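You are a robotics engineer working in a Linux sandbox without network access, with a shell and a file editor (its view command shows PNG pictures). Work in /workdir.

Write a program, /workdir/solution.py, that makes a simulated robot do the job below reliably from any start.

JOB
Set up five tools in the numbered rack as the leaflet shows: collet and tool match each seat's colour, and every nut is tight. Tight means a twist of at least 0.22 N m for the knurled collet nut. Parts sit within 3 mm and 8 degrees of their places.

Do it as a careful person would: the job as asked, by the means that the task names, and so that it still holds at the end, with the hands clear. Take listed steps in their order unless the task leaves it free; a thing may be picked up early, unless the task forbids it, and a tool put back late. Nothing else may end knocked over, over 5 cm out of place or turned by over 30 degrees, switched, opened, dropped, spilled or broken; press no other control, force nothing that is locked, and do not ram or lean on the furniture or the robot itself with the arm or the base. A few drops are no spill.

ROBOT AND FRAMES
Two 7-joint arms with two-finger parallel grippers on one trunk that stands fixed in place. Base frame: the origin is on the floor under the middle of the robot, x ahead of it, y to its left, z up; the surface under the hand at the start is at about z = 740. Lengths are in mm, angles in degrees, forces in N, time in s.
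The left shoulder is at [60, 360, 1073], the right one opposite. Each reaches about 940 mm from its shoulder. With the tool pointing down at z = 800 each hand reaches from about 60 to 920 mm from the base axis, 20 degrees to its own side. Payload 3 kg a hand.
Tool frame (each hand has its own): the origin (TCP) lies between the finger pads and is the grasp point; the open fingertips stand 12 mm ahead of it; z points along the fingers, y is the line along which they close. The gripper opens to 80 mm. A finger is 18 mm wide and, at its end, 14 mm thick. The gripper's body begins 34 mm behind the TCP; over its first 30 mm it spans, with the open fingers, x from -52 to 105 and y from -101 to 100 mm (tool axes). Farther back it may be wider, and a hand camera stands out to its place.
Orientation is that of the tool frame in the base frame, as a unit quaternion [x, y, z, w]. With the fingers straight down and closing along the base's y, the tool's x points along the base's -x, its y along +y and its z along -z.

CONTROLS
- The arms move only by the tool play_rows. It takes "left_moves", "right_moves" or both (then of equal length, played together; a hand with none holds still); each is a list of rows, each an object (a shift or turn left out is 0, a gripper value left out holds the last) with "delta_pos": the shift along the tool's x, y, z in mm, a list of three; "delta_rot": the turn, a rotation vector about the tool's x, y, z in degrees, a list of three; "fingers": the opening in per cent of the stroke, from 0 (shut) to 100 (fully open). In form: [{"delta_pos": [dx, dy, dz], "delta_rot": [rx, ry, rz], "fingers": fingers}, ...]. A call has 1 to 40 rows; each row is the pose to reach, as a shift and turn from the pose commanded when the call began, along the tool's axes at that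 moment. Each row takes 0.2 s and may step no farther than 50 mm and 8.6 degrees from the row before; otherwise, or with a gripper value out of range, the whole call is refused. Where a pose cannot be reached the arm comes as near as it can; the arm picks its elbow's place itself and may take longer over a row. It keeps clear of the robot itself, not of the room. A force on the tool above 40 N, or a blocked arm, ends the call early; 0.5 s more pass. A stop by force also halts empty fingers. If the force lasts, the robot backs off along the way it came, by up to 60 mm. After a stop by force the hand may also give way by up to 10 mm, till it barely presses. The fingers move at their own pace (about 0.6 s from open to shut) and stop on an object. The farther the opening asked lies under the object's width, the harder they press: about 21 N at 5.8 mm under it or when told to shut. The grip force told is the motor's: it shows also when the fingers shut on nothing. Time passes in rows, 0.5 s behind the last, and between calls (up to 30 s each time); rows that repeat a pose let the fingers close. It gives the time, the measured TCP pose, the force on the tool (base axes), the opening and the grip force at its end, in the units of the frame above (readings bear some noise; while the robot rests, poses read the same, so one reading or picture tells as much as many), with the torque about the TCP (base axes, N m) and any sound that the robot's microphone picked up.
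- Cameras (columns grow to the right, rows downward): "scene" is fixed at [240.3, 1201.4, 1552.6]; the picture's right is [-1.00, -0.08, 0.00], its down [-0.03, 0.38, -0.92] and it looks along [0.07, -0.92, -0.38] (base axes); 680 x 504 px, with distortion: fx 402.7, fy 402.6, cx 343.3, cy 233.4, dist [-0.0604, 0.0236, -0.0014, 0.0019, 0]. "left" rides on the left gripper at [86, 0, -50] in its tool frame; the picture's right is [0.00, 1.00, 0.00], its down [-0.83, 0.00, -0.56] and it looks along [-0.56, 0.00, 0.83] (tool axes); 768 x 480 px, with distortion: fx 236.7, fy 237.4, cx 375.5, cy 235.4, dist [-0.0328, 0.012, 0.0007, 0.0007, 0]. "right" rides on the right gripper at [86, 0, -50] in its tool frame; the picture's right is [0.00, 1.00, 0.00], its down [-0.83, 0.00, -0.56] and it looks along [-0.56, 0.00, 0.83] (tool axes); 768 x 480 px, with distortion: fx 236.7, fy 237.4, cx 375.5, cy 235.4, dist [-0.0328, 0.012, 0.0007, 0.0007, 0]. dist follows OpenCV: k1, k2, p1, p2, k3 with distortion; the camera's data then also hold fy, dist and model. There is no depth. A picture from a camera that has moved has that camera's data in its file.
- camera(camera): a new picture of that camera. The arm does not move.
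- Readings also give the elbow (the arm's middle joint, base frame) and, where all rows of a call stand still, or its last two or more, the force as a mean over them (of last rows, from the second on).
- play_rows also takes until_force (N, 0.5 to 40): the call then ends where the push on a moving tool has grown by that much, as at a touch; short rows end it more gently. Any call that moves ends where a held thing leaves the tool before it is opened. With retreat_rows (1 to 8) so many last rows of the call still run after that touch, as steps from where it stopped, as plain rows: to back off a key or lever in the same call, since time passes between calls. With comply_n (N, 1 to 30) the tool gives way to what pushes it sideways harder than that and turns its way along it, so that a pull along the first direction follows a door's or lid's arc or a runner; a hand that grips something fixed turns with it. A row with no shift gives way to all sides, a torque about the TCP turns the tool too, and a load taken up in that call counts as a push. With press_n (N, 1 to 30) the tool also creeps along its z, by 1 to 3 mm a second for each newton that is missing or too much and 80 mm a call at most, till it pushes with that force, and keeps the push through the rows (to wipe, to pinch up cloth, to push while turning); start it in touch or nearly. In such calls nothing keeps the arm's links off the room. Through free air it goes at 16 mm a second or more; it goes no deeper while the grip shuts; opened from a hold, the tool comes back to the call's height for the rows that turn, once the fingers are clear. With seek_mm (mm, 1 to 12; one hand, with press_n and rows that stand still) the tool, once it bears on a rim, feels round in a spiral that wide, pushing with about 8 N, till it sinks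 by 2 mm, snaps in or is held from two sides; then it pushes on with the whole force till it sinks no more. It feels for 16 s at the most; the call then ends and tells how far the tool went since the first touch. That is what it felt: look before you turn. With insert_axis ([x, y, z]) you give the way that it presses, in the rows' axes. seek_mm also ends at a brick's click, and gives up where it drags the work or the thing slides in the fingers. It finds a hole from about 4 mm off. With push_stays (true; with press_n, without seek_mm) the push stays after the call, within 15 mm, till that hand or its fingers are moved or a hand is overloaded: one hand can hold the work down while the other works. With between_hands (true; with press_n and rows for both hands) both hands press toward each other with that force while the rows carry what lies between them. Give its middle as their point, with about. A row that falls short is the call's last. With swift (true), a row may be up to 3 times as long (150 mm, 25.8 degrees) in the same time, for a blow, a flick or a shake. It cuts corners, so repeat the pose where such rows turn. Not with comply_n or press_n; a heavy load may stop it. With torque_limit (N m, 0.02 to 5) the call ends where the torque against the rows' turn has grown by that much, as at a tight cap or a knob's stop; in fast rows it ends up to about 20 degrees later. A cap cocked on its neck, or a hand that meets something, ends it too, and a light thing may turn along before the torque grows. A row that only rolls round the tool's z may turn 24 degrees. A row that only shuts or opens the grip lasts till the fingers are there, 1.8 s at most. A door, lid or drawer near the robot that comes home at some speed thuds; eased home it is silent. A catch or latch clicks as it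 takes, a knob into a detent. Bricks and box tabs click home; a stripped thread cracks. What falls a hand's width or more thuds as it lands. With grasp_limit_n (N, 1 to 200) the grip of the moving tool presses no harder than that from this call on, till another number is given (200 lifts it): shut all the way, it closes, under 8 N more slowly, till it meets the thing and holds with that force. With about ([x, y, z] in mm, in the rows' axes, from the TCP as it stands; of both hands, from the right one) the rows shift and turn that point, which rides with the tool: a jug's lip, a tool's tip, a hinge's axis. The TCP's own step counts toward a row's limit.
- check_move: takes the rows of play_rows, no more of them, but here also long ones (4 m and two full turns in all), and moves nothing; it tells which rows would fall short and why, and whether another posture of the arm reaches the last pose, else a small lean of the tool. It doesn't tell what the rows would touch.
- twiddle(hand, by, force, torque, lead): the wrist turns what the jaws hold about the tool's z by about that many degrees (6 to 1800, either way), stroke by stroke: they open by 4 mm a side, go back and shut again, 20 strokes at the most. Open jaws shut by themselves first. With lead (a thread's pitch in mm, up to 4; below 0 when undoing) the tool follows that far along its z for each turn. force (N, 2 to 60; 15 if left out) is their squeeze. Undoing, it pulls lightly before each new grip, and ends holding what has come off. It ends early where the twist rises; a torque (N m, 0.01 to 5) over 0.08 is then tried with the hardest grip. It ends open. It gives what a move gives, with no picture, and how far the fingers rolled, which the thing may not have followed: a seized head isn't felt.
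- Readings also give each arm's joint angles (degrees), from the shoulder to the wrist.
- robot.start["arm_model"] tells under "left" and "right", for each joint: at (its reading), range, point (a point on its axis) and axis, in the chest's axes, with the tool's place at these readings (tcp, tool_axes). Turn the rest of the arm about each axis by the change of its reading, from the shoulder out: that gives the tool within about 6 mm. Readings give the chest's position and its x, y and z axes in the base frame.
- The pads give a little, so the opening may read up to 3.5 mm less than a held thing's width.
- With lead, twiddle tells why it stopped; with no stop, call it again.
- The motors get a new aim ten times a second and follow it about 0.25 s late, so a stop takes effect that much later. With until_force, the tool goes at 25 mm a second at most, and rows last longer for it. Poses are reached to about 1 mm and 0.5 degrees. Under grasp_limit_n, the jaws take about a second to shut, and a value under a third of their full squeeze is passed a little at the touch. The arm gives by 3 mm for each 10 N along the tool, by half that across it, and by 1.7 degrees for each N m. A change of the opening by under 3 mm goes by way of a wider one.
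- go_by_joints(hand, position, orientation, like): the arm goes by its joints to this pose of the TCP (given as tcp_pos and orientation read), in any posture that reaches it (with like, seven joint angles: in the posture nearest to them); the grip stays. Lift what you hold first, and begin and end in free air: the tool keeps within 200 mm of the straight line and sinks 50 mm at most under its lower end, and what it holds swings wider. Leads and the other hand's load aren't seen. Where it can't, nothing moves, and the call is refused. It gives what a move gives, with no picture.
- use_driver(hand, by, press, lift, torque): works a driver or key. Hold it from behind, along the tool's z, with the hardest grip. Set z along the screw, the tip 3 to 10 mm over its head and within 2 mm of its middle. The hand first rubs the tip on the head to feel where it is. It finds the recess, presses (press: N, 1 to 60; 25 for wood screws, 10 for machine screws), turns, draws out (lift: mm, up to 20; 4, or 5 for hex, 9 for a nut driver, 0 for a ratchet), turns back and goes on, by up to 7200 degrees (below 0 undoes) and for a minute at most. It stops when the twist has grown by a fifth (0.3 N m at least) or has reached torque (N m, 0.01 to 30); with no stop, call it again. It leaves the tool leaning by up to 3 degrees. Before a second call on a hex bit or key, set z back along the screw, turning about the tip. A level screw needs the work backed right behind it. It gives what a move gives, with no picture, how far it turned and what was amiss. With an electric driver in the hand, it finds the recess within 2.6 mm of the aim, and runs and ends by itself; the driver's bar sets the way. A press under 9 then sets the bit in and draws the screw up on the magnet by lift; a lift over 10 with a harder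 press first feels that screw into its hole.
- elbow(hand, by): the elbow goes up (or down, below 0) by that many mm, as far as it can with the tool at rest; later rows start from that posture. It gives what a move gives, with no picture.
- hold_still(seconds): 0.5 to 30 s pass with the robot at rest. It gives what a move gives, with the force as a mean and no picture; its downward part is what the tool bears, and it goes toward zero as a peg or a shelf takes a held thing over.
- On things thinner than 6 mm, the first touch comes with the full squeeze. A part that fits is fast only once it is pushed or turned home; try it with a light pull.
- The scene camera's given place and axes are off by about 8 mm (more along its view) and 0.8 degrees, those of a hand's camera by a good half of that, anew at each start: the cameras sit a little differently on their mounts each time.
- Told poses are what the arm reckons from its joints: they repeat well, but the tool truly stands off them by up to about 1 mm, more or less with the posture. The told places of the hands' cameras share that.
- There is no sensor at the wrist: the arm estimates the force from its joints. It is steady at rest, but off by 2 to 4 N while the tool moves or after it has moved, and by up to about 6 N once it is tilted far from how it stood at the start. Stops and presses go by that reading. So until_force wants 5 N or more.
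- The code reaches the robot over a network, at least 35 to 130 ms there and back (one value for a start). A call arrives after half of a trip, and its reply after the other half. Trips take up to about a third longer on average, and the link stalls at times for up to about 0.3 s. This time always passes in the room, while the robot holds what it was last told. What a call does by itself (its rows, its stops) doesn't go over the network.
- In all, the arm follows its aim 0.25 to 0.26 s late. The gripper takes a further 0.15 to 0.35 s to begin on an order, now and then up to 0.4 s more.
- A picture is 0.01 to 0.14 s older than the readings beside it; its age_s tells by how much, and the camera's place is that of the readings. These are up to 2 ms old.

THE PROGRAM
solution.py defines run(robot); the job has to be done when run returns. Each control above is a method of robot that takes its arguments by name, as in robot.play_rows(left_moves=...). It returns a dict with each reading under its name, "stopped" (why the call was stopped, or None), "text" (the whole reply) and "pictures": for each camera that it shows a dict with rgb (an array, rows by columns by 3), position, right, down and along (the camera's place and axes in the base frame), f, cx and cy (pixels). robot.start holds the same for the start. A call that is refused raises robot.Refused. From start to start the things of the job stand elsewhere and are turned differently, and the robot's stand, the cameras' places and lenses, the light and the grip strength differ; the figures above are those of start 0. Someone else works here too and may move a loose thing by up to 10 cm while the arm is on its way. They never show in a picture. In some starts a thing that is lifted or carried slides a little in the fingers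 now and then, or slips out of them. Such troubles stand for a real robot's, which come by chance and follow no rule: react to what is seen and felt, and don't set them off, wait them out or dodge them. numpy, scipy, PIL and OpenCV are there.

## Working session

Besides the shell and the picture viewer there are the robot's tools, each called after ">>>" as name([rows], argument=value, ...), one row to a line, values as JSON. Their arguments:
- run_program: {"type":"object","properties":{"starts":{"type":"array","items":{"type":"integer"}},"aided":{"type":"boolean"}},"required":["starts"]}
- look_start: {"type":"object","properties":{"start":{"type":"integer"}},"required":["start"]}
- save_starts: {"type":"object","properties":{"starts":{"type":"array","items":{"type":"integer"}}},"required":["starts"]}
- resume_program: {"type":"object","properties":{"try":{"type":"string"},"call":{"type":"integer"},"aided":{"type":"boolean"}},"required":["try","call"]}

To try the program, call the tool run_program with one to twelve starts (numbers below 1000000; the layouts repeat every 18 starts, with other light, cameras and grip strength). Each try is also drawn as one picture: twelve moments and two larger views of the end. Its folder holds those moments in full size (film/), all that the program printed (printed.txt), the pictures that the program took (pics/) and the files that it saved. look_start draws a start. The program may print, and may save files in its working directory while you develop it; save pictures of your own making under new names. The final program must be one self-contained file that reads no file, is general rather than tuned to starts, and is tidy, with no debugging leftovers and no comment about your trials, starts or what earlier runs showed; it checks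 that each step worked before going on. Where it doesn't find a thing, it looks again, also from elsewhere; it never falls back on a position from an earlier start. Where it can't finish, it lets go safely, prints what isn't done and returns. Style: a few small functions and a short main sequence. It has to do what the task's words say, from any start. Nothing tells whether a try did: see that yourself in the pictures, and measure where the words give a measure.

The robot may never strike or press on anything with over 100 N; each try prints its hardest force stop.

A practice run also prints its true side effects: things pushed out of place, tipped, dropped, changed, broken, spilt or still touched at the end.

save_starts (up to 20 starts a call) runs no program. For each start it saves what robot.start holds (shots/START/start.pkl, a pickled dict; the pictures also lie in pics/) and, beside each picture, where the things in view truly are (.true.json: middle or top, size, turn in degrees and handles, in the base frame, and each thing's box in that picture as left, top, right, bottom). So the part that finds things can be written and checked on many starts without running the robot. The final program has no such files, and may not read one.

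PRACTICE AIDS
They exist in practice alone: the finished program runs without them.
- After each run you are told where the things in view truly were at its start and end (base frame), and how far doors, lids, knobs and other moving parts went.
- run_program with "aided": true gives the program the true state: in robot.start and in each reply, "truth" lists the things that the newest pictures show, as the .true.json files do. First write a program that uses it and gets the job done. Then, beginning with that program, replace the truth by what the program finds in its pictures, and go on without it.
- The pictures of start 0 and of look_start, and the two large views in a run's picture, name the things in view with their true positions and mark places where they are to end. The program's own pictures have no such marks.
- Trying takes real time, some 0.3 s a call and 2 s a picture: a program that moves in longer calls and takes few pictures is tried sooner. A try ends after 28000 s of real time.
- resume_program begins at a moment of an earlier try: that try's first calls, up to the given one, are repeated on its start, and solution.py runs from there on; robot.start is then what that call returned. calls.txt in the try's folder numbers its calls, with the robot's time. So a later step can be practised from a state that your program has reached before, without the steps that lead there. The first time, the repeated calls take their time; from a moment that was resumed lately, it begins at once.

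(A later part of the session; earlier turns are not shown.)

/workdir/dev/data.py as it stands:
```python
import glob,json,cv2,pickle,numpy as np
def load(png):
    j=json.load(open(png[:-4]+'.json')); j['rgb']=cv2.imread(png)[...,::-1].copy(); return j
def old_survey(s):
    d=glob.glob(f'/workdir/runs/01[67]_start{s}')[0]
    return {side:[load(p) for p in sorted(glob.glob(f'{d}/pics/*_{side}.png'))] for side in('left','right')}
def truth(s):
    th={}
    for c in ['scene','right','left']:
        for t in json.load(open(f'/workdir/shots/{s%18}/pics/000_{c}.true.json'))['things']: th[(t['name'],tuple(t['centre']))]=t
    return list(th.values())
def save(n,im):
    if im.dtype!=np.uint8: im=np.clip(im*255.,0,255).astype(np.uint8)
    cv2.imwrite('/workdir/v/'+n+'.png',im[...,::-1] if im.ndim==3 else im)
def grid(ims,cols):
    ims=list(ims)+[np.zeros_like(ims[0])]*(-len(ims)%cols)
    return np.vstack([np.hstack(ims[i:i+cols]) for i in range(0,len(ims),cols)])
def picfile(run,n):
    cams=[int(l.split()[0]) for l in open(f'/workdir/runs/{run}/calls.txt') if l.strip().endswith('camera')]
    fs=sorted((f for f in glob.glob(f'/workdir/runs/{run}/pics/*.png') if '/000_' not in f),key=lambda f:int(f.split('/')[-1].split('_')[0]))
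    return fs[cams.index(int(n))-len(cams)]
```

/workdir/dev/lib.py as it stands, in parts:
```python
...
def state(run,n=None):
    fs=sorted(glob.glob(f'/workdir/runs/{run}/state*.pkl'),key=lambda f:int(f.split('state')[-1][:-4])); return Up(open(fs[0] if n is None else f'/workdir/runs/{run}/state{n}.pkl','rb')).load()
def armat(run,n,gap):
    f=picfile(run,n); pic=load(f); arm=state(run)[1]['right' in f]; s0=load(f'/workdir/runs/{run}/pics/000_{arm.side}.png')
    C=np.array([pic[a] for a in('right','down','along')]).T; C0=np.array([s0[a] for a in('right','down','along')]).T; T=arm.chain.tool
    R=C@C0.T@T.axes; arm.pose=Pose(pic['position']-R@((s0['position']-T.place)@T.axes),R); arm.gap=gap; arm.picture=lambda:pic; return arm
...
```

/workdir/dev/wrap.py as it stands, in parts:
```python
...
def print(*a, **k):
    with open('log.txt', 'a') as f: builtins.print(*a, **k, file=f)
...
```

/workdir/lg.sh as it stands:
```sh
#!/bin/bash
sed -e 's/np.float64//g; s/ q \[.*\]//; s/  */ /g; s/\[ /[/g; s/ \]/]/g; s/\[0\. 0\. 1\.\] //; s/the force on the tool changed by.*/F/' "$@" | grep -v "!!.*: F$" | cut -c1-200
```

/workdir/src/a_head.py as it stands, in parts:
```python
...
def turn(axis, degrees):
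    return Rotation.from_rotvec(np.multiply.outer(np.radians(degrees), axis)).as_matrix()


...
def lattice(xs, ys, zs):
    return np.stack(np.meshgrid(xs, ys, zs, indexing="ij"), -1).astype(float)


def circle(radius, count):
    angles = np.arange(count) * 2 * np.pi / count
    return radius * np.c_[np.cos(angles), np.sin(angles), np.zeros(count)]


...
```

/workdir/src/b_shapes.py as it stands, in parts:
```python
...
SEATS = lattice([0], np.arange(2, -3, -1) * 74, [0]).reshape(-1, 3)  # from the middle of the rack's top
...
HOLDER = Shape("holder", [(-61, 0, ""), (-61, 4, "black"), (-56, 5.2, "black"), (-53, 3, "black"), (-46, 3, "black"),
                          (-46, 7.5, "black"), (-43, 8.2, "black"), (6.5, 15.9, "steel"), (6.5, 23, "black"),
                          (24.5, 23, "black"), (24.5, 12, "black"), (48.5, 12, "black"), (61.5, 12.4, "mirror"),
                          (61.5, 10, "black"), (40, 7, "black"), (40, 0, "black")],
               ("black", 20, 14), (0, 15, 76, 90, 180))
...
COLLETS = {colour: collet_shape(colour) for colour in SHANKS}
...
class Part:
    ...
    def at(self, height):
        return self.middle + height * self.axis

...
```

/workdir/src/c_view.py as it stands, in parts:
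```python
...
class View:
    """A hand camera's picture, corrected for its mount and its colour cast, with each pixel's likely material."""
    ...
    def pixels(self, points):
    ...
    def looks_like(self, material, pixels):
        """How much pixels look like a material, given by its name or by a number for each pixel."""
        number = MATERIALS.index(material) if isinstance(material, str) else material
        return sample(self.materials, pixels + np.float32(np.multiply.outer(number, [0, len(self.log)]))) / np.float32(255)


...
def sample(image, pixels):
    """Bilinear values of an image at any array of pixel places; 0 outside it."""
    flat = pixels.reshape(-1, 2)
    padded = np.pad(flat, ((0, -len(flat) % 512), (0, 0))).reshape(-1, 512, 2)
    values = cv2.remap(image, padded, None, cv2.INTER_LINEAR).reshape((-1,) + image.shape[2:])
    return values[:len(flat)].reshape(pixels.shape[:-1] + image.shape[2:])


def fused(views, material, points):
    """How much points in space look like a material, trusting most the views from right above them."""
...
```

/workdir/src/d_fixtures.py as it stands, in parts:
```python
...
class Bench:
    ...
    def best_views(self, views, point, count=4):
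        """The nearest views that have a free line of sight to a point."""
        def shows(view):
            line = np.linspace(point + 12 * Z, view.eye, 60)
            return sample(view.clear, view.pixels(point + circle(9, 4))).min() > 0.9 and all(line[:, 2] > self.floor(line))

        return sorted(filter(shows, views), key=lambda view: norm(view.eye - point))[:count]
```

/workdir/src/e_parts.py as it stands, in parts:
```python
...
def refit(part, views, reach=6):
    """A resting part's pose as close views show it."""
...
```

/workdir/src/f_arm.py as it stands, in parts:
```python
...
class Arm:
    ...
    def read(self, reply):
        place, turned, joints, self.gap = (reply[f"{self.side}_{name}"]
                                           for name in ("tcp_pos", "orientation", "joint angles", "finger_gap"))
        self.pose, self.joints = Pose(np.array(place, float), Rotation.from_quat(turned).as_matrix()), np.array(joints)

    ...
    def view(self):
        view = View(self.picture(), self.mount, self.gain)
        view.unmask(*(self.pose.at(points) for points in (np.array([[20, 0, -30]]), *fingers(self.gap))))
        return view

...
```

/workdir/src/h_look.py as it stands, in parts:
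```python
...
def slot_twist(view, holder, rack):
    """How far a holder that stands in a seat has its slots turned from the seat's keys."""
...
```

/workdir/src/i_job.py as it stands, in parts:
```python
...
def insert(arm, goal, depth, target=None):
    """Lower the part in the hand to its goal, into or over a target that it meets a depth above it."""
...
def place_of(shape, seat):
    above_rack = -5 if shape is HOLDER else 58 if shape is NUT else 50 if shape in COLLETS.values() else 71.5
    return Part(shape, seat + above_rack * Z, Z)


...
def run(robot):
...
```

```bash
cd /workdir; cat dev/lib.py; python - <<'E'
import pickle
s=pickle.load(open('shots/3/start.pkl','rb'))
print(s['arm_model']['right'])
E
./lg.sh runs/020_start18/log.txt | head -40
```

```text
import glob,sys,time
sys.path.insert(0,'/workdir/dev')
from data import *
for _f in sorted(glob.glob('/workdir/src/*.py')): exec(compile(open(_f).read(),_f,'exec'))
np.set_printoptions(suppress=True,precision=2,linewidth=200)
def cal(s): return pickle.load(open(f'/workdir/dev/cal/{s}.pkl','rb'))
def sviews(s):
    S=old_survey(s); c=cal(s); return [View(p,*c[side][:2]) for side in S for p in S[side]]
def tpart(t):
    n=t['name'].split(); sh=HOLDER if 'holder' in n else NUT if 'nut' in n else COLLETS[n[0]] if 'collet' in n else TOOLS[n[0]]
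    return Part(sh,np.array(t['centre']),turn(Z,t['yaw'])@turn(Y,t['tilt'])@Z)
def overlay(v,p,size=240,mm=None,dots=True):
    mm=mm or norm(p.shape.cloud).max()*1.6; c=v.pixels(p.middle); r=np.abs(v.pixels(p.middle+mm*v.axes.T[:2])-c).max(); k=size/2/r
    im=cv2.warpAffine(np.exp(v.log),np.array([[k,0,size/2-k*c[0]],[0,k,size/2-k*c[1]]]),(size,size),flags=cv2.INTER_CUBIC); im=np.uint8(np.clip(im,0,1)**.8*255)
    s=v.eye-p.middle; e=p.shape.sketches[2][int(round(np.degrees(np.arccos(np.clip(unit(s)@p.axis,-1,1)))/6))]
    if dots:
      for u in (v.pixels(p.middle+e@frames(p.axis,s))-c)*k+size/2: cv2.circle(im,(int(round(u[0])),int(round(u[1]))),1,(0,255,255),-1)
    cv2.putText(im,f'{likeness(p.shape,[v],p.middle[None],p.axis[None])[0]:.2f}',(2,14),0,.5,(255,0,255),1); return im
import re
class Up(pickle.Unpickler):
    def persistent_load(s,i): return None if i=='R' else globals()[i[1:]] if i[0]=='C' else next(x for x in SHAPES if x.name==i[1:])
def state(run,n=None):
    fs=sorted(glob.glob(f'/workdir/runs/{run}/state*.pkl'),key=lambda f:int(f.split('state')[-1][:-4])); return Up(open(fs[0] if n is None else f'/workdir/runs/{run}/state{n}.pkl','rb')).load()
def armat(run,n,gap):
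    f=picfile(run,n); pic=load(f); arm=state(run)[1]['right' in f]; s0=load(f'/workdir/runs/{run}/pics/000_{arm.side}.png')
    C=np.array([pic[a] for a in('right','down','along')]).T; C0=np.array([s0[a] for a in('right','down','along')]).T; T=arm.chain.tool
    R=C@C0.T@T.axes; arm.pose=Pose(pic['position']-R@((s0['position']-T.place)@T.axes),R); arm.gap=gap; arm.picture=lambda:pic; return arm
def holds(run,kind):
    f=f'/workdir/runs/{run}/'; txt=open(f+'log.txt' if glob.glob(f+'log.txt') else f+'printed.txt').read()
    for m in re.finditer(r'hold (\w+ ?\w*?) \d.*gap ([\d.]+) .*tilt (\d+)',txt):
        if kind in m[1]: yield re.findall(r'(?<!! )\[(\d+)\] ',txt[:m.start()])[-1],next(s for s in SHAPES if s.name==m[1]),float(m[2]),int(m[3])
def LEAN(h): return np.degrees(np.arctan2(h.axis[0], -h.axis[2]))
def TRUE(*a): return ''
{'at': [0.24, -11.6, 4.58, 128.49, 1.01, 63.05, 4.29], 'range': [[-164.0, 164.0], [-99.0, 99.0], [-164.0, 164.0], [6.0, 174.0], [-164.0, 164.0], [-33.0, 179.0], [-209.0, 119.0]], 'point': [[60.0, -360.0, 0.0], [60.0, -360.0, 0.0], [-3.6, -360.3, 309.5], [77.0, -353.3, 326.1], [455.5, -323.6, 225.8], [455.5, -323.6, 225.8], [543.4, -317.1, 118.8]], 'axis': [[0.0, 0.0, 1.0], [-0.0042, 1.0, 0.0], [-0.2012, -0.0008, 0.9796], [-0.0824, 0.9965, -0.0161], [0.8892, 0.0663, -0.4527], [-0.0745, 0.9972, -0.0004], [0.0006, -0.0004, -1.0]], 'slides': [False, False, False, False, False, False, False], 'tcp': [543.4, -317.2, 18.8], 'tool_axes': [[-1.0, 0.0003, -0.0006], [0.0003, 1.0, -0.0004], [0.0006, -0.0004, -1.0]]}
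[3] [5] [7] [9] [11] [13] [15] [18] [20] [22] [24] [26] [28] [30] rack 2.0898368507623672 Fixture(top=array([630., 152., 812.]), yaw=(0.0))
[32] [34] [36] [38] calibrated right [-0.14 6.21 5.41 0.44 0.25 -0.13] Fixture(top=array([629.16, 149.74, 812.]), yaw=(0.3299741560245576)) ('red', 'yellow', 'green', 'blue', 'white') (10, (0.27482471
[41] [43] [45] [47] calibrated left [-2.1 -1.42 -2.32 -0.41 -0.03 -0.3] Fixture(top=array([629.81, 149.12, 812.]), yaw=(0.03821076992595078)) ('red', 'yellow', 'green', 'blue', 'white') (26, (0.140478
fixtures [(0.7354678809642792), Fixture(top=array([703., -125., 758.]), yaw=(0.0)), (0.7062791511416435), Fixture(top=array([694. , 460.5, 812.]), yaw=(2.6645352591003757e-15)), (1.615464448928833), F
parts 
 yellow collet [832.02 123.17 756.] 0.92 True 
 white collet [712.7 201.08 756.] 0.90 True 
 holder [815.68 317.13 760.92] [0.95 0.22 0.23] 0.80 True 
 holder [807.33 250.49 763.] [0.6 -0.8 0.] 0.79 True 
 blue collet [532.18 76.61 756.] 0.88 True 
 holder [771.57 361.57 760.42] [0.96 0.04 0.27] 0.76 True 
 green collet [708.85 10.32 756.] 0.86 True 
 holder [474.77 224.41 762.95] [-0.98 0.22 0.01] 0.75 True 
 holder [452.24 383.75 761.35] [-0.04 0.98 0.19] 0.72 True 
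 nut [533.3 -207.25 752.] 0.78 True 
 nut [500.21 -17.49 752.] 0.76 True 
 nut [620.78 -337. 752.] 0.76 True 
 nut [637.35 -280.13 752.] 0.73 True 
 nut [777.62 37.07 752.] 0.72 True 
 blue tool [800.39 -150.44 781.5] 0.70 True 
 white tool [608.1 -150.82 781.5] 0.62 True 
 green tool [752.77 -150.04 781.5] 0.59 True 
 yellow tool [656.37 -149.99 781.5] 0.59 True 
 red tool [703.98 -149.69 781.5] 0.54 True 
 white collet [843.83 206.32 756.] 0.49 False 
 yellow collet [788.57 674.53 756.] 0.48 False 
 white collet [829.56 363.98 756.] 0.43 False

== fit_holder white call 47 t 76 real 130
[49] [51] inspect holder [452.52 384.88 760.79] [-0.02 0.97 0.24] 0.64 moved [0.28 1.13 -0.57] | err [0.5 -1.1 0.8] tilt 76
take holder left width 24.5 gap 24.8 lean -20 cost 2.1 off [-0.39 0.12 -0.02]
[56] ref | err [-0.5 -1.1 0.8] tilt 76
[59] hold holder 0.67 lean -20.0 -20.4 [-1.52 0. 2.] gap 24.8 | err [0. -0.4 -1.1] tilt 20
[62] hold holder 0.71 lean -20.4 -22.4 [-3.86 0. 1.86] gap 24.8 | err [-1.1 0.4 -0.5] tilt 1
insert holder met False nudge [0. 0. 0.] off [-0.68 0.63 -0.15]
[68] on keys [-3.2 1.74 0.] 0.44 | err [-3.2 1.2 0.] tilt 0
slot 52.0 0.20639913
turned gap 24.6 met True off [0.04 1.37 0.]
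[76] rise holder -2.5 0.71 | err [-0. -0.6 0.] tilt 0
```

```bash
cd /workdir; grep fixtures runs/020_start18/log.txt | sed 's/np.float64//g'; ls runs/020_start18/pics | head -20; cat dev/data.py; cat mont.py; rm -f v/a.png; python mont.py v/a.png 2 0.9 runs/020_start18/pics/026_right.png runs/020_start18/pics/028_right.png runs/020_start18/pics/030_right.png runs/020_start18/pics/000_scene.png
```

```text
fixtures [(0.7354678809642792), Fixture(top=array([ 703., -125.,  758.]), yaw=(0.0)), (0.7062791511416435), Fixture(top=array([694. , 460.5, 812. ]), yaw=(2.6645352591003757e-15)), (1.615464448928833), Fixture(top=array([879., 250., 740.]), yaw=(-2.1999999999999966))]
000_left.json
000_left.png
000_right.json
000_right.png
000_scene.json
000_scene.png
004_left.json
004_left.png
006_left.json
006_left.png
008_left.json
008_left.png
011_left.json
011_left.png
013_left.json
013_left.png
015_left.json
015_left.png
018_left.json
018_left.png
import glob,json,cv2,pickle,numpy as np
def load(png):
    j=json.load(open(png[:-4]+'.json')); j['rgb']=cv2.imread(png)[...,::-1].copy(); return j
def old_survey(s):
    d=glob.glob(f'/workdir/runs/01[67]_start{s}')[0]
    return {side:[load(p) for p in sorted(glob.glob(f'{d}/pics/*_{side}.png'))] for side in('left','right')}
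def truth(s):
    th={}
    for c in ['scene','right','left']:
        for t in json.load(open(f'/workdir/shots/{s%18}/pics/000_{c}.true.json'))['things']: th[(t['name'],tuple(t['centre']))]=t
    return list(th.values())
def save(n,im):
    if im.dtype!=np.uint8: im=np.clip(im*255.,0,255).astype(np.uint8)
    cv2.imwrite('/workdir/v/'+n+'.png',im[...,::-1] if im.ndim==3 else im)
def grid(ims,cols):
    ims=list(ims)+[np.zeros_like(ims[0])]*(-len(ims)%cols)
    return np.vstack([np.hstack(ims[i:i+cols]) for i in range(0,len(ims),cols)])
def picfile(run,n):
    cams=[int(l.split()[0]) for l in open(f'/workdir/runs/{run}/calls.txt') if l.strip().endswith('camera')]
    fs=sorted((f for f in glob.glob(f'/workdir/runs/{run}/pics/*.png') if '/000_' not in f),key=lambda f:int(f.split('/')[-1].split('_')[0]))
    return fs[cams.index(int(n))-len(cams)]
import sys
from PIL import Image, ImageDraw
out=sys.argv[1]; cols=int(sys.argv[2]); sc=float(sys.argv[3]); fs=sys.argv[4:]
ims=[Image.open(f).convert('RGB') for f in fs]
w=int(max(i.width for i in ims)*sc); h=int(max(i.height for i in ims)*sc)
M=Image.new('RGB',(w*cols,h*((len(ims)+cols-1)//cols)))
for k,i in enumerate(ims):
    i=i.resize((int(i.width*sc),int(i.height*sc)),Image.LANCZOS); ImageDraw.Draw(i).text((3,3),fs[k].split('/')[-1],fill=(255,0,255))
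    M.paste(i,((k%cols)*w,(k//cols)*h))
M.save(out)Traceback (most recent call last):
  File "/workdir/mont.py", line 4, in <module>
    ims=[Image.open(f).convert('RGB') for f in fs]
         ~~~~~~~~~~^^^
    fp = builtins.open(filename, "rb")
FileNotFoundError: [Errno 2] No such file or directory: 'runs/020_start18/pics/028_right.png'
```

View /workdir/v/a.png

```text
The path /workdir/v/a.png does not exist. Please provide a valid path.
```

```bash
cd /workdir; cat > pm.py <<'E'
# pm.py run cols scale calls...
import sys,subprocess; sys.path.insert(0,'/workdir/dev')
from data import *
subprocess.run(['python','/workdir/mont.py','/workdir/v/a.png',sys.argv[2],sys.argv[3]]+[picfile(sys.argv[1],n) if n.isdigit() else f'/workdir/runs/{sys.argv[1]}/{n}' for n in sys.argv[4:]])
E
rm -f v/a.png; python pm.py 020_start18 2 0.9 26 28 30 pics/000_scene.png
```

```text
(no output)
```

View /workdir/v/a.png

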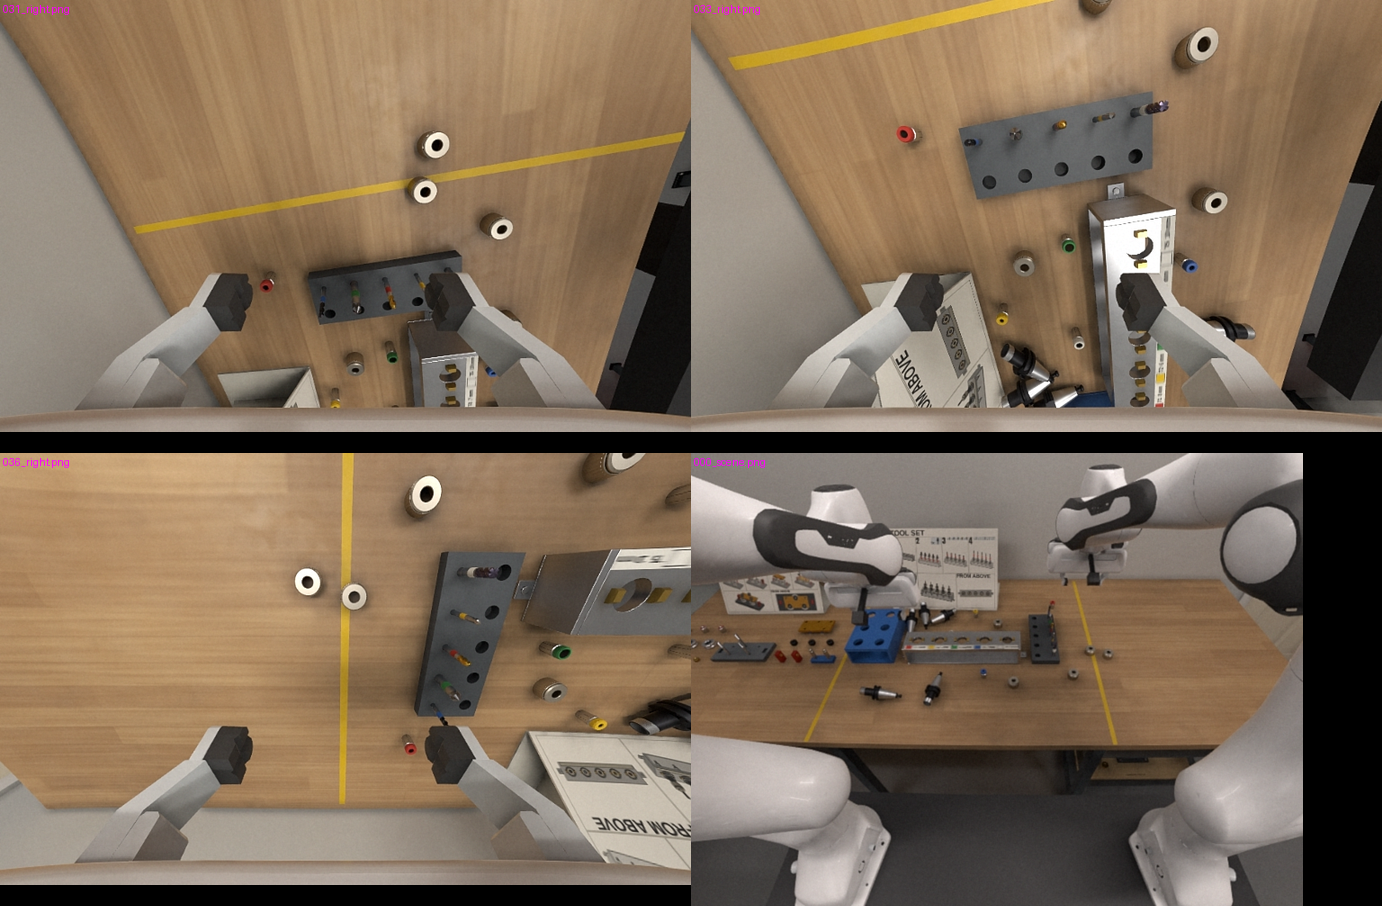

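```bash
cd /workdir; cat >> dev/lib.py <<'E'
def rviews(run,upto=None,first=0):
    _,arms,bench,_=state(run); upto=upto or min(int(f.split('state')[-1][:-4]) for f in glob.glob(f'/workdir/runs/{run}/state*.pkl'))
    cams=[n for l in open(f'/workdir/runs/{run}/calls.txt') if l.strip().endswith('camera') and first<=(n:=int(l.split()[0]))<=upto]
    return [View(load(f),a.mount,a.gain) for n in cams for f in [picfile(run,n)] for a in [arms['right' in f]]],arms,bench
E
cat > dev/t1.py <<'E'
from lib import *
views,arms,bench=rviews('020_start18')
p=Part(COLLETS['red'],np.array([886,-175,756.]),Z)
near=bench.best_views(views,p.at(14)); print(len(near),[v.eye for v in near])
q=refit(p,near); print(q.middle,q.score)
g=lattice(np.arange(865,910,3),np.arange(-196,-150,3),[768])[:,:,0]
print((fused(views,'red',g)*100).astype(int))
for v in near: print(v.looks_like('red',v.pixels(q.at(16)+circle(7,6))), sample(v.log,v.pixels(q.at(16)+circle(7,6))).mean(0))
E
python dev/t1.py
```

```text
1 [array([ 741.05, -143.39, 1038.26])]
[ 884.18 -174.95  756.  ] 0.8884655197241011
[[ 0  0  0  0  0  0  0  0  0  0  0  0  0  0  0  0]
 [ 0  0  0  0  0  0  0  1  1  0  0  0  0  0  0  0]
 [ 0  0  0  0  0  0  1  1  1  1  0  0  0  0  0  0]
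 [ 0  0  0  0  0  0 10 29 26  1  1  0  0  0  0  0]
 [ 0  0  0  0  0 78 99 99 99 97  1  0  0  0  0  0]
 [ 0  0  0  0  7 98 99 99 99 98 65  0  0  0  0  0]
 [ 0  0  0  0 60 99 87 34 95 99 97  0  0  0  0  0]
 [ 0  0  0  0 89 99 17  0 53 99 70  0  0  0  0  0]
 [ 0  0  0  0 43 99 81 52 98 99 16  0  0  0  0  0]
 [ 0  0  0  0  0 93 99 99 99 84  0  0  0  0  0  0]
 [ 0  0  0  0  0  0 43 54 34  0  0  0  0  0  0  0]
 [ 0  0  0  0  0  0  0  0  0  0  0  0  0  0  0  0]
 [ 0  0  0  0  0  0  0  0  0  0  0  0  0  0  0  0]
 [ 0  0  0  0  0  0  0  0  0  0  0  0  0  0  0  0]
 [ 0  0  0  0  0  0  0  0  0  0  0  0  0  0  0  0]]
[0.99 1.   1.   1.   1.   0.99] [-0.3  -1.33 -1.49]
```

```bash
cd /workdir; ./lg.sh runs/020_start26/log.txt | awk '/== fit_holder red/{p=1} p' | cut -c1-170 | head -40; grep fixtures runs/020_start26/log.txt | sed 's/np.float64//g'; grep -h "seat: " runs/020_*/log.txt
```

```text
== fit_holder red call 212 t 403 real 451
[214] [216] inspect holder [680.3 339.28 760.63] [0.95 0.13 0.28] 0.75 moved [1.56 -0.87 -0.52] | err [-0.7 0.3 -0.4] tilt 75
take holder left width 18 gap 18.2 lean 0 cost 7.3 off [0.52 1.86 -0.96]
[221] ref | err [-0.7 0.3 -0.4] tilt 75
red seat: the holder slipped out of the fingers

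== fit_holder red call 223 t 417 real 468
[225] [227] [229] [231] parts 
 holder [679.64 339.75 760.38] [0.95 0.13 0.27] 0.70 True
[233] [235] inspect holder [680.13 339.74 760.53] [0.96 0.12 0.26] 0.73 moved [0.48 -0.01 0.15] | err [-1.9 0.7 -0.5] tilt 75
take holder left width 18 gap 18.2 lean 0 cost 7.2 off [-0.35 1.48 -2.22]
[240] ref | err [-0.9 1.7 -0.5] tilt 75
 !! [242] play_rows {'stopped': 'stopped in row 3 (left hand): the held thing left the tool; the commanded pose is now the '}
red seat: the holder slipped out of the fingers

== fit_holder red call 243 t 444 real 492
[245] [247] [249] [251] parts 
 holder [680.02 337.91 760.38] [0.95 0.16 0.27] 0.70 True
[253] [255] inspect holder [680.54 337.28 760.42] [0.95 0.16 0.27] 0.74 moved [0.51 -0.63 0.04] | err [-1.5 0.3 -0.6] tilt 75
take holder left width 18 gap 18.2 lean 0 cost 7.3 off [0.28 0.41 -1.98]
[260] ref | err [0.5 1.3 -0.6] tilt 75
 !! [262] play_rows {'stopped': 'stopped in row 3 (left hand): the held thing left the tool; the commanded pose is now the '}
red seat: the holder slipped out of the fingers
Not done: the holder slipped out of the fingers. Still to fit: 1 x holder, 5 x nut, 1 x red collet, 1 x yellow collet, 1 x green collet, 1 x blue collet, 1 x white collet
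end t 476 real 520 cpu 64
fixtures [(0.7562758959829807), Fixture(top=array([ 653., -125.,  758.]), yaw=(2.6645352591003757e-15)), (0.5899972468614578), Fixture(top=array([644. , 461.5, 812. ]), yaw=(2.6645352591003757e-15)), (1.0136698097921908), Fixture(top=array([808., 162., 740.]), yaw=(-2.1999999999999966))]
blue seat: the holder is not where it was seen
red seat: the holder slipped out of the fingers
red seat: no hand can get at the red collet
red seat: no hand can get at the red collet
red seat: no hand can get at the red collet
blue seat: the holder slipped out of the fingers
green seat: the green collet does not go in
green seat: the nut slipped out of the fingers
yellow seat: the fingers did not get hold of the nut
yellow seat: the nut is not where it was seen
yellow seat: the nut does not come tight
red seat: the holder slipped out of the fingers
red seat: the holder slipped out of the fingers
red seat: the holder slipped out of the fingers
```

```bash
cd /workdir; rm -f v/a.png; python pm.py 020_start26 2 0.9 214 221 240 260
```

```text
(no output)
```

View /workdir/v/a.png

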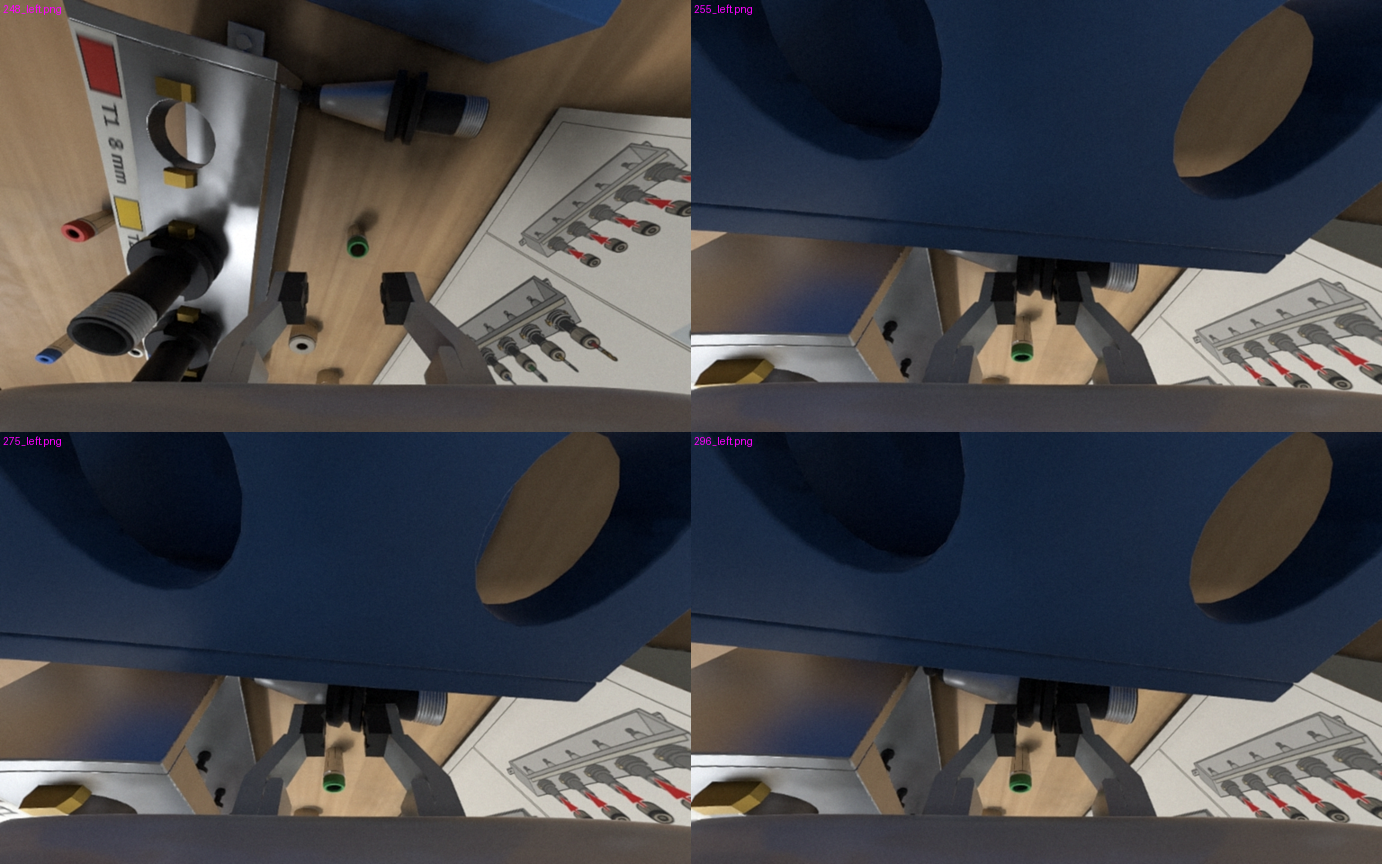

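```bash
cd /workdir; ./lg.sh runs/020_start21/log.txt | awk '/== fit_collet green/{p=1} /== fit_collet yellow/{p=0} p' | cut -c1-150 | awk '!/^insert/ || ++n<9 || /False/' | head -50; ./lg.sh runs/020_start21/log.txt | grep -B6 "holder slipped" | cut -c1-150; cat dev/t_plan.py
```

```text
== fit_collet green call 322 t 573 real 614
[324] [326] inspect green collet [585.46 -423.96 756.] 0.83 moved [0.21 -0.41 0.] | err [-0.5 0. 0.] tilt 0
take green collet right width 18.4 gap 18.0 lean 0 cost 1.7 off [-0.33 0.16 0.4]
[331] ref | err [0.5 0. 0.] tilt 1
[335] [337] target holder [574.53 -49.65 807.] 0.50 moved [-5.28 1.34 0.] | err [-4.5 1.4 -7.] tilt 17
[339] hold green collet 0 gap 17.7 | err [-0.2 -0.1 -0.3] tilt 0
insert green collet met True nudge [0. 0. 0.] off [0.53 -0.18 26.5]
insert green collet met True nudge [-0.23 1.28 0.] off [-0.47 1.22 26.4]
insert green collet met True nudge [0.23 -1.28 0.] off [1.03 -0.38 26.7]
[350] [352] target holder [575.04 -49.84 807.] 0.48 moved [0.51 -0.2 0.] | err [-4. 1.2 -7.] tilt 17
[354] hold green collet 0 gap 17.7 | err [0.8 0.7 -0.6] tilt 1
insert green collet met True nudge [0. 0. 0.] off [-0.02 0.33 26.4]
insert green collet met True nudge [-1.1 -0.4 0.] off [-0.32 0.33 26.5]
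insert green collet met True nudge [1.1 0.4 0.] off [1.08 1.23 26.6]
insert green collet met True nudge [-0.44 1.22 0.] off [-0.72 1.73 26.4]
insert green collet met True nudge [0.44 -1.22 0.] off [0.38 -1.17 26.9]
[401] [403] target holder [574.88 -49.73 807.] 0.47 moved [-0.16 0.12 0.] | err [-4.1 1.3 -7.] tilt 17
[405] hold green collet 0 gap 17.7 | err [-0.1 0.1 -0.4] tilt 1
green seat: the green collet does not go in

== fit_collet green call 491 t 752 real 838
[493] [495] inspect green collet [433.23 -4.87 756.] 0.82 moved [3.23 -4.87 0.] | err [-0.8 0.1 0.] tilt 0
take green collet right width 18.4 gap 17.7 lean 0 cost 1.7 off [-0.09 -0.3 -0.1]
[500] ref | err [0.2 0.1 0.] tilt 1
[504] [506] target holder [579.43 -49.6 807.] 0.57 moved [4.55 0.12 0.] | err [-0.6 0.4 0.] tilt 0
[508] hold green collet 0 gap 17.7 | err [-0.4 -0.1 -0.4] tilt 0
insert green collet met False nudge [0. 0. 0.] off [-0.46 0.34 0.3]
[513] rise green collet -1.5 0.84 | err [-0.6 0.4 0.] tilt 0

take holder right width 18 gap 17.7 lean 180 cost 3.3 off [0.6 0.21 -0.35]
[85] ref | err [0.1 -0.8 0.8] tilt 90
[94] [96] inspect holder [372.67 27.59 763.12] [0. 1. -0.] 0.69 moved [6.67 1.59 0.12] | err [-0.3 -0.4 1.1] tilt 90
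take holder right width 24.5 gap 24.9 lean -40 cost 2.7 off [-0.25 -0.17 -0.46]
[101] ref | err [-0.3 -0.4 1.1] tilt 90
 !! [103] play_rows {'stopped': 'stopped in row 10 (right hand): the held thing left the tool; the commanded pose is now th'}
blue seat: the holder slipped out of the fingers
from lib import *
SH={s.name:s for s in [HOLDER,NUT,*COLLETS.values(),*TOOLS.values()]}
class Rb: pass
for s in map(int,sys.argv[1:]):
    B=Bench(); B.solid,B.clutter,P=pickle.load(open(f'cal/b{s}.pkl','rb')); B.loose=[Part(SH[n],m,a) for n,m,a in P]; B.rack=cal(s)['left'][2]
    rb=Rb(); rb.start=pickle.load(open(f'/workdir/shots/{s}/start.pkl','rb')); arms=[Arm(rb,x,B) for x in('left','right')]
    t0=time.time(); o=f'{s}:'
    for kind,z in (({c:HOLDER for c in SHANKS},814),(COLLETS,864.5),(TOOLS,885.5),({c:NUT for c in SHANKS},875)):
        o+=' |'
        for c,seat in zip(SHANKS,B.rack.at(SEATS)):
            sh=kind[c]; goal=Part(sh,np.r_[seat[:2],z],Z)
            for k in range(2):
                parts=[p for p in B.loose if p.shape is sh]
                pl=best_plan(arms,parts,grips(sh),[goal])
                if pl: break
                G=free_places(B,sh,90*(sh is HOLDER)); pl=best_plan(arms,parts,spare_grips(sh)+grips(sh)*(sh is not HOLDER),G)
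                if not pl: o+=f' STUCK{[p.middle[:2].round() for p in parts]}'; break
                o+=f' ({pl.arm.side[0]}w{pl.grip.width:.0f}c{pl.cost:.0f})'; B.loose.remove(pl.part); B.loose.append(G[0]); pl=None
            if pl:
                a=pl.grip.held.axis; o+=f' {pl.arm.side[0]}{np.degrees(np.arctan2(a[0],-a[2])):.0f}c{pl.cost:.0f}'+('*' if norm(way_out(pl.part,B)) else ''); B.loose.remove(pl.part)
            else: B.loose.remove(parts[0]) if parts[0] in B.loose else 0
            B.seated.append(Part(sh,np.r_[seat[:2],{814:807,864.5:862,885.5:883.5,875:870}[z]],Z))
    print(o,f'{time.time()-t0:.0f}s',flush=True)
```

```bash
cd /workdir; ./lg.sh runs/020_start21/log.txt runs/020_start18/log.txt| grep -E "hold \w+ (collet|tool)|hold nut|rise \w+ (collet|tool)" | cut -c1-100 | sed 's/^.*\] \(hold\|rise\)/\1/' | sort | cut -c1-80
```

```text
hold blue collet 0 gap 17.6 | err [-0.7 -0. 0.1] tilt 0
hold blue collet 0 gap 17.7 | err [-0.6 0.1 -0.3] tilt 1
hold blue tool 0 gap 6.4 | err [0.2 0.2 0.3] tilt 0
hold green collet 0 gap 17.6 | err [-0.4 -0.3 0.3] tilt 0
hold green collet 0 gap 17.7 | err [-0.1 0.1 -0.4] tilt 1
hold green collet 0 gap 17.7 | err [-0.2 -0.1 -0.3] tilt 0
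hold green collet 0 gap 17.7 | err [-0.4 -0.1 -0.4] tilt 0
hold green collet 0 gap 17.7 | err [0.8 0.7 -0.6] tilt 1
hold green tool 0 gap 11.3 | err [-0.4 0.1 0.5] tilt 0
hold nut 0 gap 32.2 | far
hold nut 0 gap 32.8 | err [-0.3 0.2 0.3] tilt 1
hold nut 0 gap 32.8 | far
hold nut 0 gap 32.8 | far
hold red collet 0 gap 18.0 | err [-0.4 0.7 0.2] tilt 0
hold red tool 0 gap 7.2 | err [-0.2 0.4 0.5] tilt 0
hold white collet 0 gap 17.8 | err [-0.2 0.2 0.3] tilt 0
hold white collet 0 gap 18.0 | err [-0.7 -0.3 -0.5] tilt 1
hold white tool 0 gap 9.3 | err [-0.2 0.2 -0.8] tilt 0
hold yellow collet 0 gap 17.8 | err [-0.8 -0.1 0.4] tilt 1
hold yellow collet 0 gap 18.0 | err [-0.3 -0.3 0.3] tilt 0
hold yellow tool 0 gap 5.2 | err [0.1 -0.6 -0.6] tilt 0
rise blue collet -0.7 0.83 | err [0.1 -0.6 0.] tilt 0
rise blue collet -0.7 0.87 | err [-0.3 -1. 0.] tilt 0
rise blue tool 0.9 0.63 | err [-0.4 0.1 0.5] tilt 0
rise green collet -1.5 0.84 | err [-0.6 0.4 0.] tilt 0
rise green collet 0.2 0.83 | err [0.4 -0.2 0.] tilt 0
rise green tool 1.3 0.65 | err [-0.3 -0.3 0.5] tilt 0
rise red collet -0.5 0.89 | err [-0.4 -0.2 0.] tilt 0
rise red tool 2.4 0.60 | err [0.3 -1.1 0.5] tilt 0
rise white collet -0.6 0.75 | err [-0.1 -0.7 0.] tilt 0
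rise white collet -1.8 0.80 | err [0. 0.1 0.] tilt 0
rise white tool 0.3 0.62 | err [-1.2 -0.1 0.5] tilt 0
rise yellow collet -0.8 0.83 | err [0. -0.3 0.] tilt 0
rise yellow collet -1.3 0.86 | err [0.2 -0.2 0.] tilt 0
rise yellow tool 1.2 0.53 | err [-0. -1.1 0.5] tilt 0
```

```bash
cd /workdir; ./lg.sh runs/020_start21/log.txt | awk '/== fit_holder green/{p=1} /== fit_holder yellow/{p=0} p' | cut -c1-150; ./lg.sh runs/020_*/log.txt | grep -E "on keys|slot|turned gap|rise holder" | sed 's/^\[[0-9]*\] //' | cut -c1-70 | paste - - - - | sed 's/ | err/ e/g; s/turned gap//; s/on keys//; s/rise holder/rise/'
```

```text
== fit_holder green call 142 t 268 real 331
[145] [147] inspect holder [794.53 380.58 762.99] [-0.91 0.41 0.] 0.66 moved [0.71 0.98 0.01] | err [-0.5 -0.4 1.] tilt 90
take holder left width 18 gap 17.7 lean 180 cost 4.3 off [0.26 -0.34 -0.69]
[152] ref | err [0.5 -1.4 1.] tilt 91
[162] [164] inspect holder [387.62 52.4 763.16] [-0.01 1. -0.01] 0.68 moved [11.62 0.4 0.16] | err [-0.4 -0.6 1.2] tilt 90
take holder right width 24.5 gap 24.9 lean -40 cost 2.7 off [0.26 -0.26 -1.]
[169] ref | err [-0.4 -0.6 1.2] tilt 90
[172] hold holder 0.58 lean -40.0 -34.0 [-3.64 0. 5.15] gap 24.9 | err [0.1 -0.3 -2.7] tilt 31
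[174] hold holder 0.70 lean -34.0 -32.3 [-4. 0. 6.] gap 24.9 | err [-1.7 2.6 -2.] tilt 3
insert holder met False nudge [0. 0. 0.] off [-0.36 0.7 0.36]
[180] on keys [1.75 3.39 0.] 0.43 | err [1.6 3.4 0.] tilt 0
slot 20.0 0.14526857
turned gap 24.1 met True off [1.49 1.39 0.9]
[188] rise holder -3.8 0.42 | err [0.8 0. -7.] tilt 17

 [-3.2 1.74 0.] 0.44 e [-3.2 1.2 0.] tilt 0	slot 52.0 0.20639913	 24.6 met True off [0.04 1.37 0.]	rise -2.5 0.71 e [-0. -0.6 0.] tilt 0
 [-0.27 -0.35 0.] 0.42 e [0.4 -0.9 0.] tilt 0	slot -49.5 0.60633177	 24.8 met True off [0.38 -0.03 -0.5]	rise -1.2 0.70 e [-0.3 -0.6 0.] tilt 0
 [0.18 0.34 0.] 0.43 e [0.7 -0.2 0.] tilt 0	slot -60.0 0.7306008	 24.4 met True off [0.72 -0.33 -0.3]	rise -2.2 0.66 e [0.5 -1.6 0.] tilt 0
 [0.59 0.32 0.] 0.44 e [0.8 -0.2 0.] tilt 0	slot -10.0 0.46097142	 24.4 met False off [0.85 0.17 -6.4]	rise -1.8 0.72 e [-0.8 -0.6 0.] tilt 0
 [1.26 0.31 0.] 0.43 e [-0.7 -1.3 0.] tilt 0	slot 18.0 0.4930292	 24.0 met True off [1.09 -0.03 -0.5]	rise -0.6 0.70 e [-1. -0.6 0.] tilt 0
 [1.06 0.65 0.] 0.37 e [0.9 0.7 0.] tilt 0	slot -56.5 0.120417364	 24.1 met True off [0.94 0.59 -0.2]	rise -1.6 0.64 e [-0.1 -1. 0.] tilt 0
 [0.07 1.16 0.] 0.42 e [-0.1 1.2 0.] tilt 0	slot 41.5 0.51792866	 24.9 met True off [1.27 -0.01 -0.1]	rise -2.2 0.70 e [-0.2 -1. 0.] tilt 0
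 [1.75 3.39 0.] 0.43 e [1.6 3.4 0.] tilt 0	slot 20.0 0.14526857	 24.1 met True off [1.49 1.39 0.9]	rise -3.8 0.42 e [0.8 0. -7.] tilt 17
 [0.81 -0.4 0.] 0.45 e [1.6 -1.4 0.] tilt 0	slot 60.5 0.42142844	 24.9 met False off [0.62 -0.51 -7.]	rise -2.8 0.66 e [0.8 -1. 0.] tilt 0
 [-0.51 2.39 0.] 0.42 e [0.2 2.4 0.] tilt 0	slot -28.5 0.1399981	 24.6 met True off [1.04 1.89 0.1]	rise -0.6 0.68 e [-0.2 -1. 0.] tilt 0
 [2.36 -0.12 0.] 0.38 e [-0.4 0.7 0.] tilt 0	slot -90.0 0.4971493	 24.5 met True off [0.1 0.36 -2.9]	rise -1.1 0.71 e [-0.8 -0.2 0.] tilt 0
 [1.57 1.1 0.] 0.43 e [-0.1 0.9 0.] tilt 0	slot -48.5 0.62171495	 24.8 met False off [0.63 0.56 -6.9]	rise -2.4 0.71 e [-0.6 -0.2 0.] tilt 0
 [1.46 2.67 0.] 0.40 e [-0. 0.5 0.] tilt 0	slot -29.0 0.62589526	 24.8 met False off [-0.14 0.26 -7.]	rise -3.0 0.73 e [-0.5 -0.2 0.] tilt 0
 [0.85 0.54 0.] 0.44 e [-0.4 1.4 0.] tilt 0	slot 80.5 0.5606116	 24.8 met True off [0.6 -0.14 -0.6]	rise -3.0 0.71 e [-0.3 -0.2 0.] tilt 0
```

```bash
cd /workdir; cat crop.py; rm -f v/a.png; python crop.py 020_start21 260 130 500 420 2 3 180 188 335 337 504 513
```

```text
import sys; sys.path.insert(0,'/workdir/dev'); from data import *
# crop.py run x0 y0 x1 y1 scale cols n...
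run=sys.argv[1]; x0,y0,x1,y1=map(int,sys.argv[2:6]); k=float(sys.argv[6]); cols=int(sys.argv[7]); ims=[]
for n in sys.argv[8:]:
    if '_' in n: run=n; continue
    f=picfile(run,n); im=cv2.imread(f)[y0:y1,x0:x1]
    im=np.uint8(255*(cv2.resize(im,None,fx=k,fy=k,interpolation=cv2.INTER_CUBIC if k>1 else cv2.INTER_AREA)/255)**.7); cv2.putText(im,n,(2,14),0,.5,(255,0,255),1); ims.append(im)
ims+=[ims[0]*0]*(-len(ims)%cols); cv2.imwrite('/workdir/v/a.png',np.vstack([np.hstack(ims[i:i+cols]) for i in range(0,len(ims),cols)]))
```

View /workdir/v/a.png

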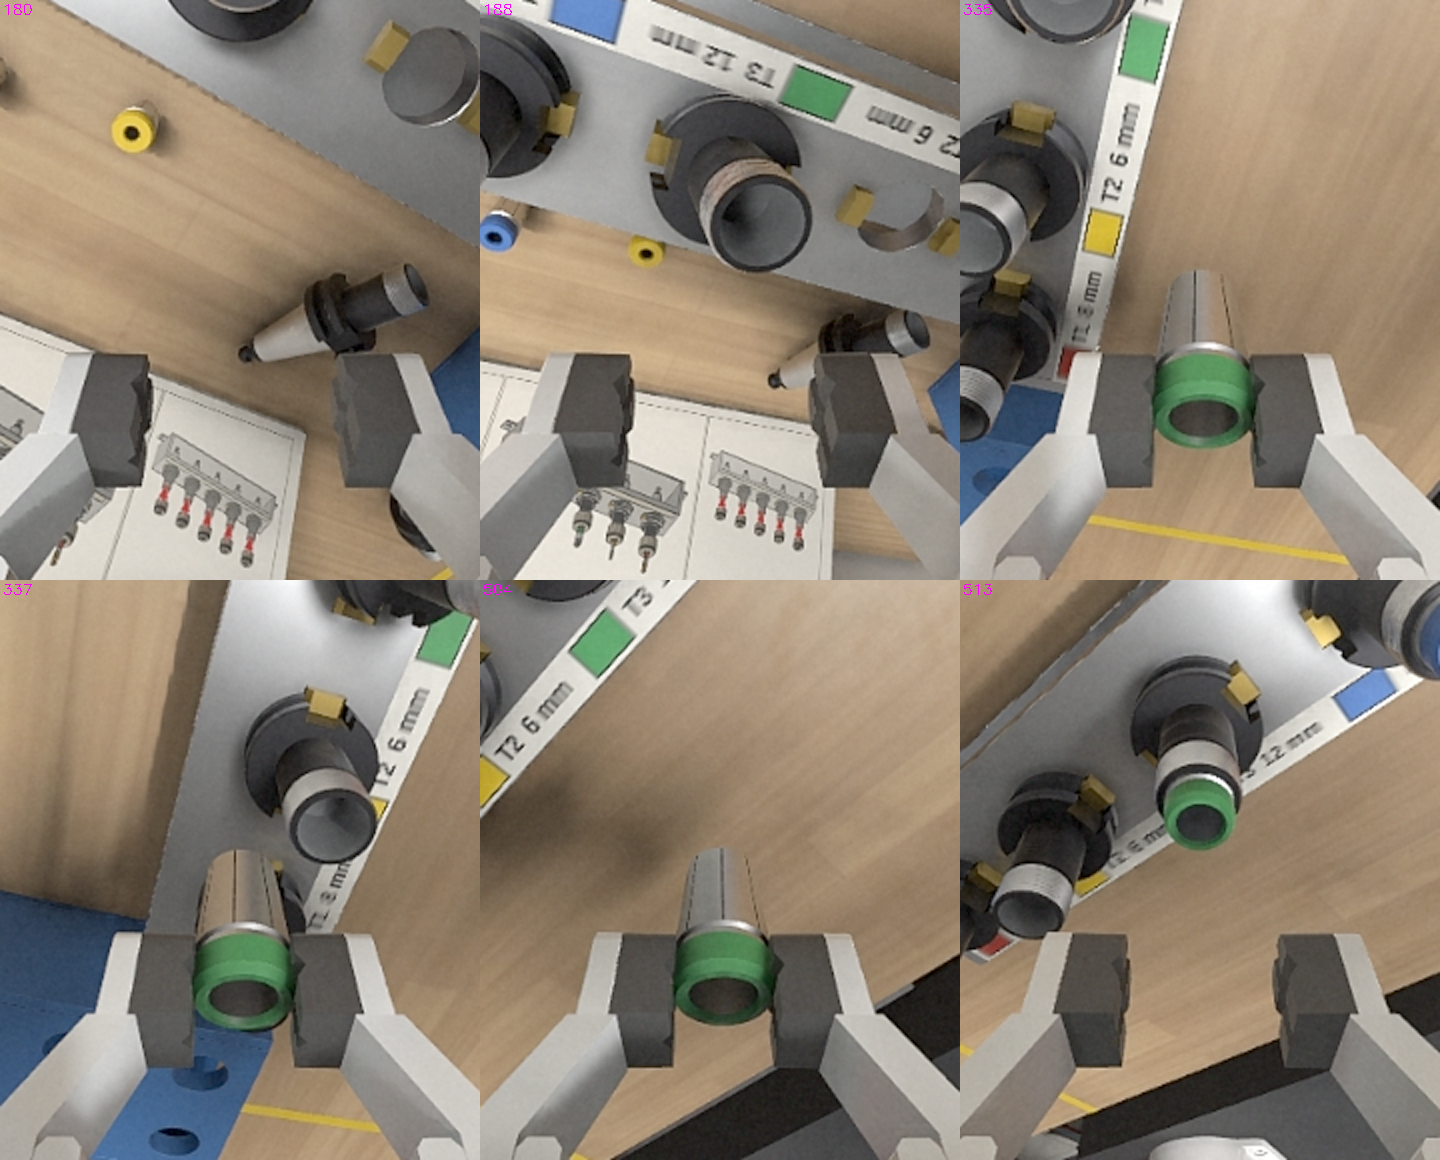

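```bash
cd /workdir; cat > dev/t2.py <<'E'
from lib import *
ims=[]
for run in ('020_start18','020_start21','020_start26'):
    txt=open(f'/workdir/runs/{run}/log.txt').read(); bench=state(run)[2]
    for k,n in enumerate(re.findall(r'\[(\d+)\] on keys',txt)):
        arm=armat(run,n,36); v=arm.view(); h=place_of(HOLDER,bench.rack.at(SEATS)[4-k]+7*Z); s=refit(h,[v],3); tw=slot_twist(v,s,bench.rack)
        g=lattice(np.arange(-30,30,.25),np.arange(-30,30,.25),[24.5])[:,:,0]+h.middle
        im=np.uint8(np.exp(sample(v.log,v.pixels(g))).clip(0,1)**.5*255).copy()
        for p in np.vstack([s.middle+lattice([-8.5,8.5],[-21,-17,17,21],[0]).reshape(-1,3)@turn(Z,bench.rack.yaw+tw).T,s.middle+circle(23,12)]):
            cv2.circle(im,tuple(int(x) for x in ((p-h.middle)[1::-1]+30)*4),1,(0,255,255),-1)
        cv2.putText(im,run[-2:]+' '+n,(2,14),0,.5,(255,0,255),1); ims.append(im)
save('a',grid(ims,5))
E
rm -f v/a.png; python dev/t2.py | tr '\n' ';'
```

```text
slot 52.0 0.2041846;slot -49.5 0.6067901;slot -60.0 0.73157454;slot -10.0 0.45678636;slot 18.0 0.49433225;slot -56.5 0.13500106;slot 41.5 0.4927397;slot 20.0 0.14526182;slot 60.5 0.47499967;slot -28.5 0.13833672;slot -90.0 0.49756297;slot -48.5 0.6218568;slot -29.0 0.6261348;slot 80.5 0.56047446;
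```

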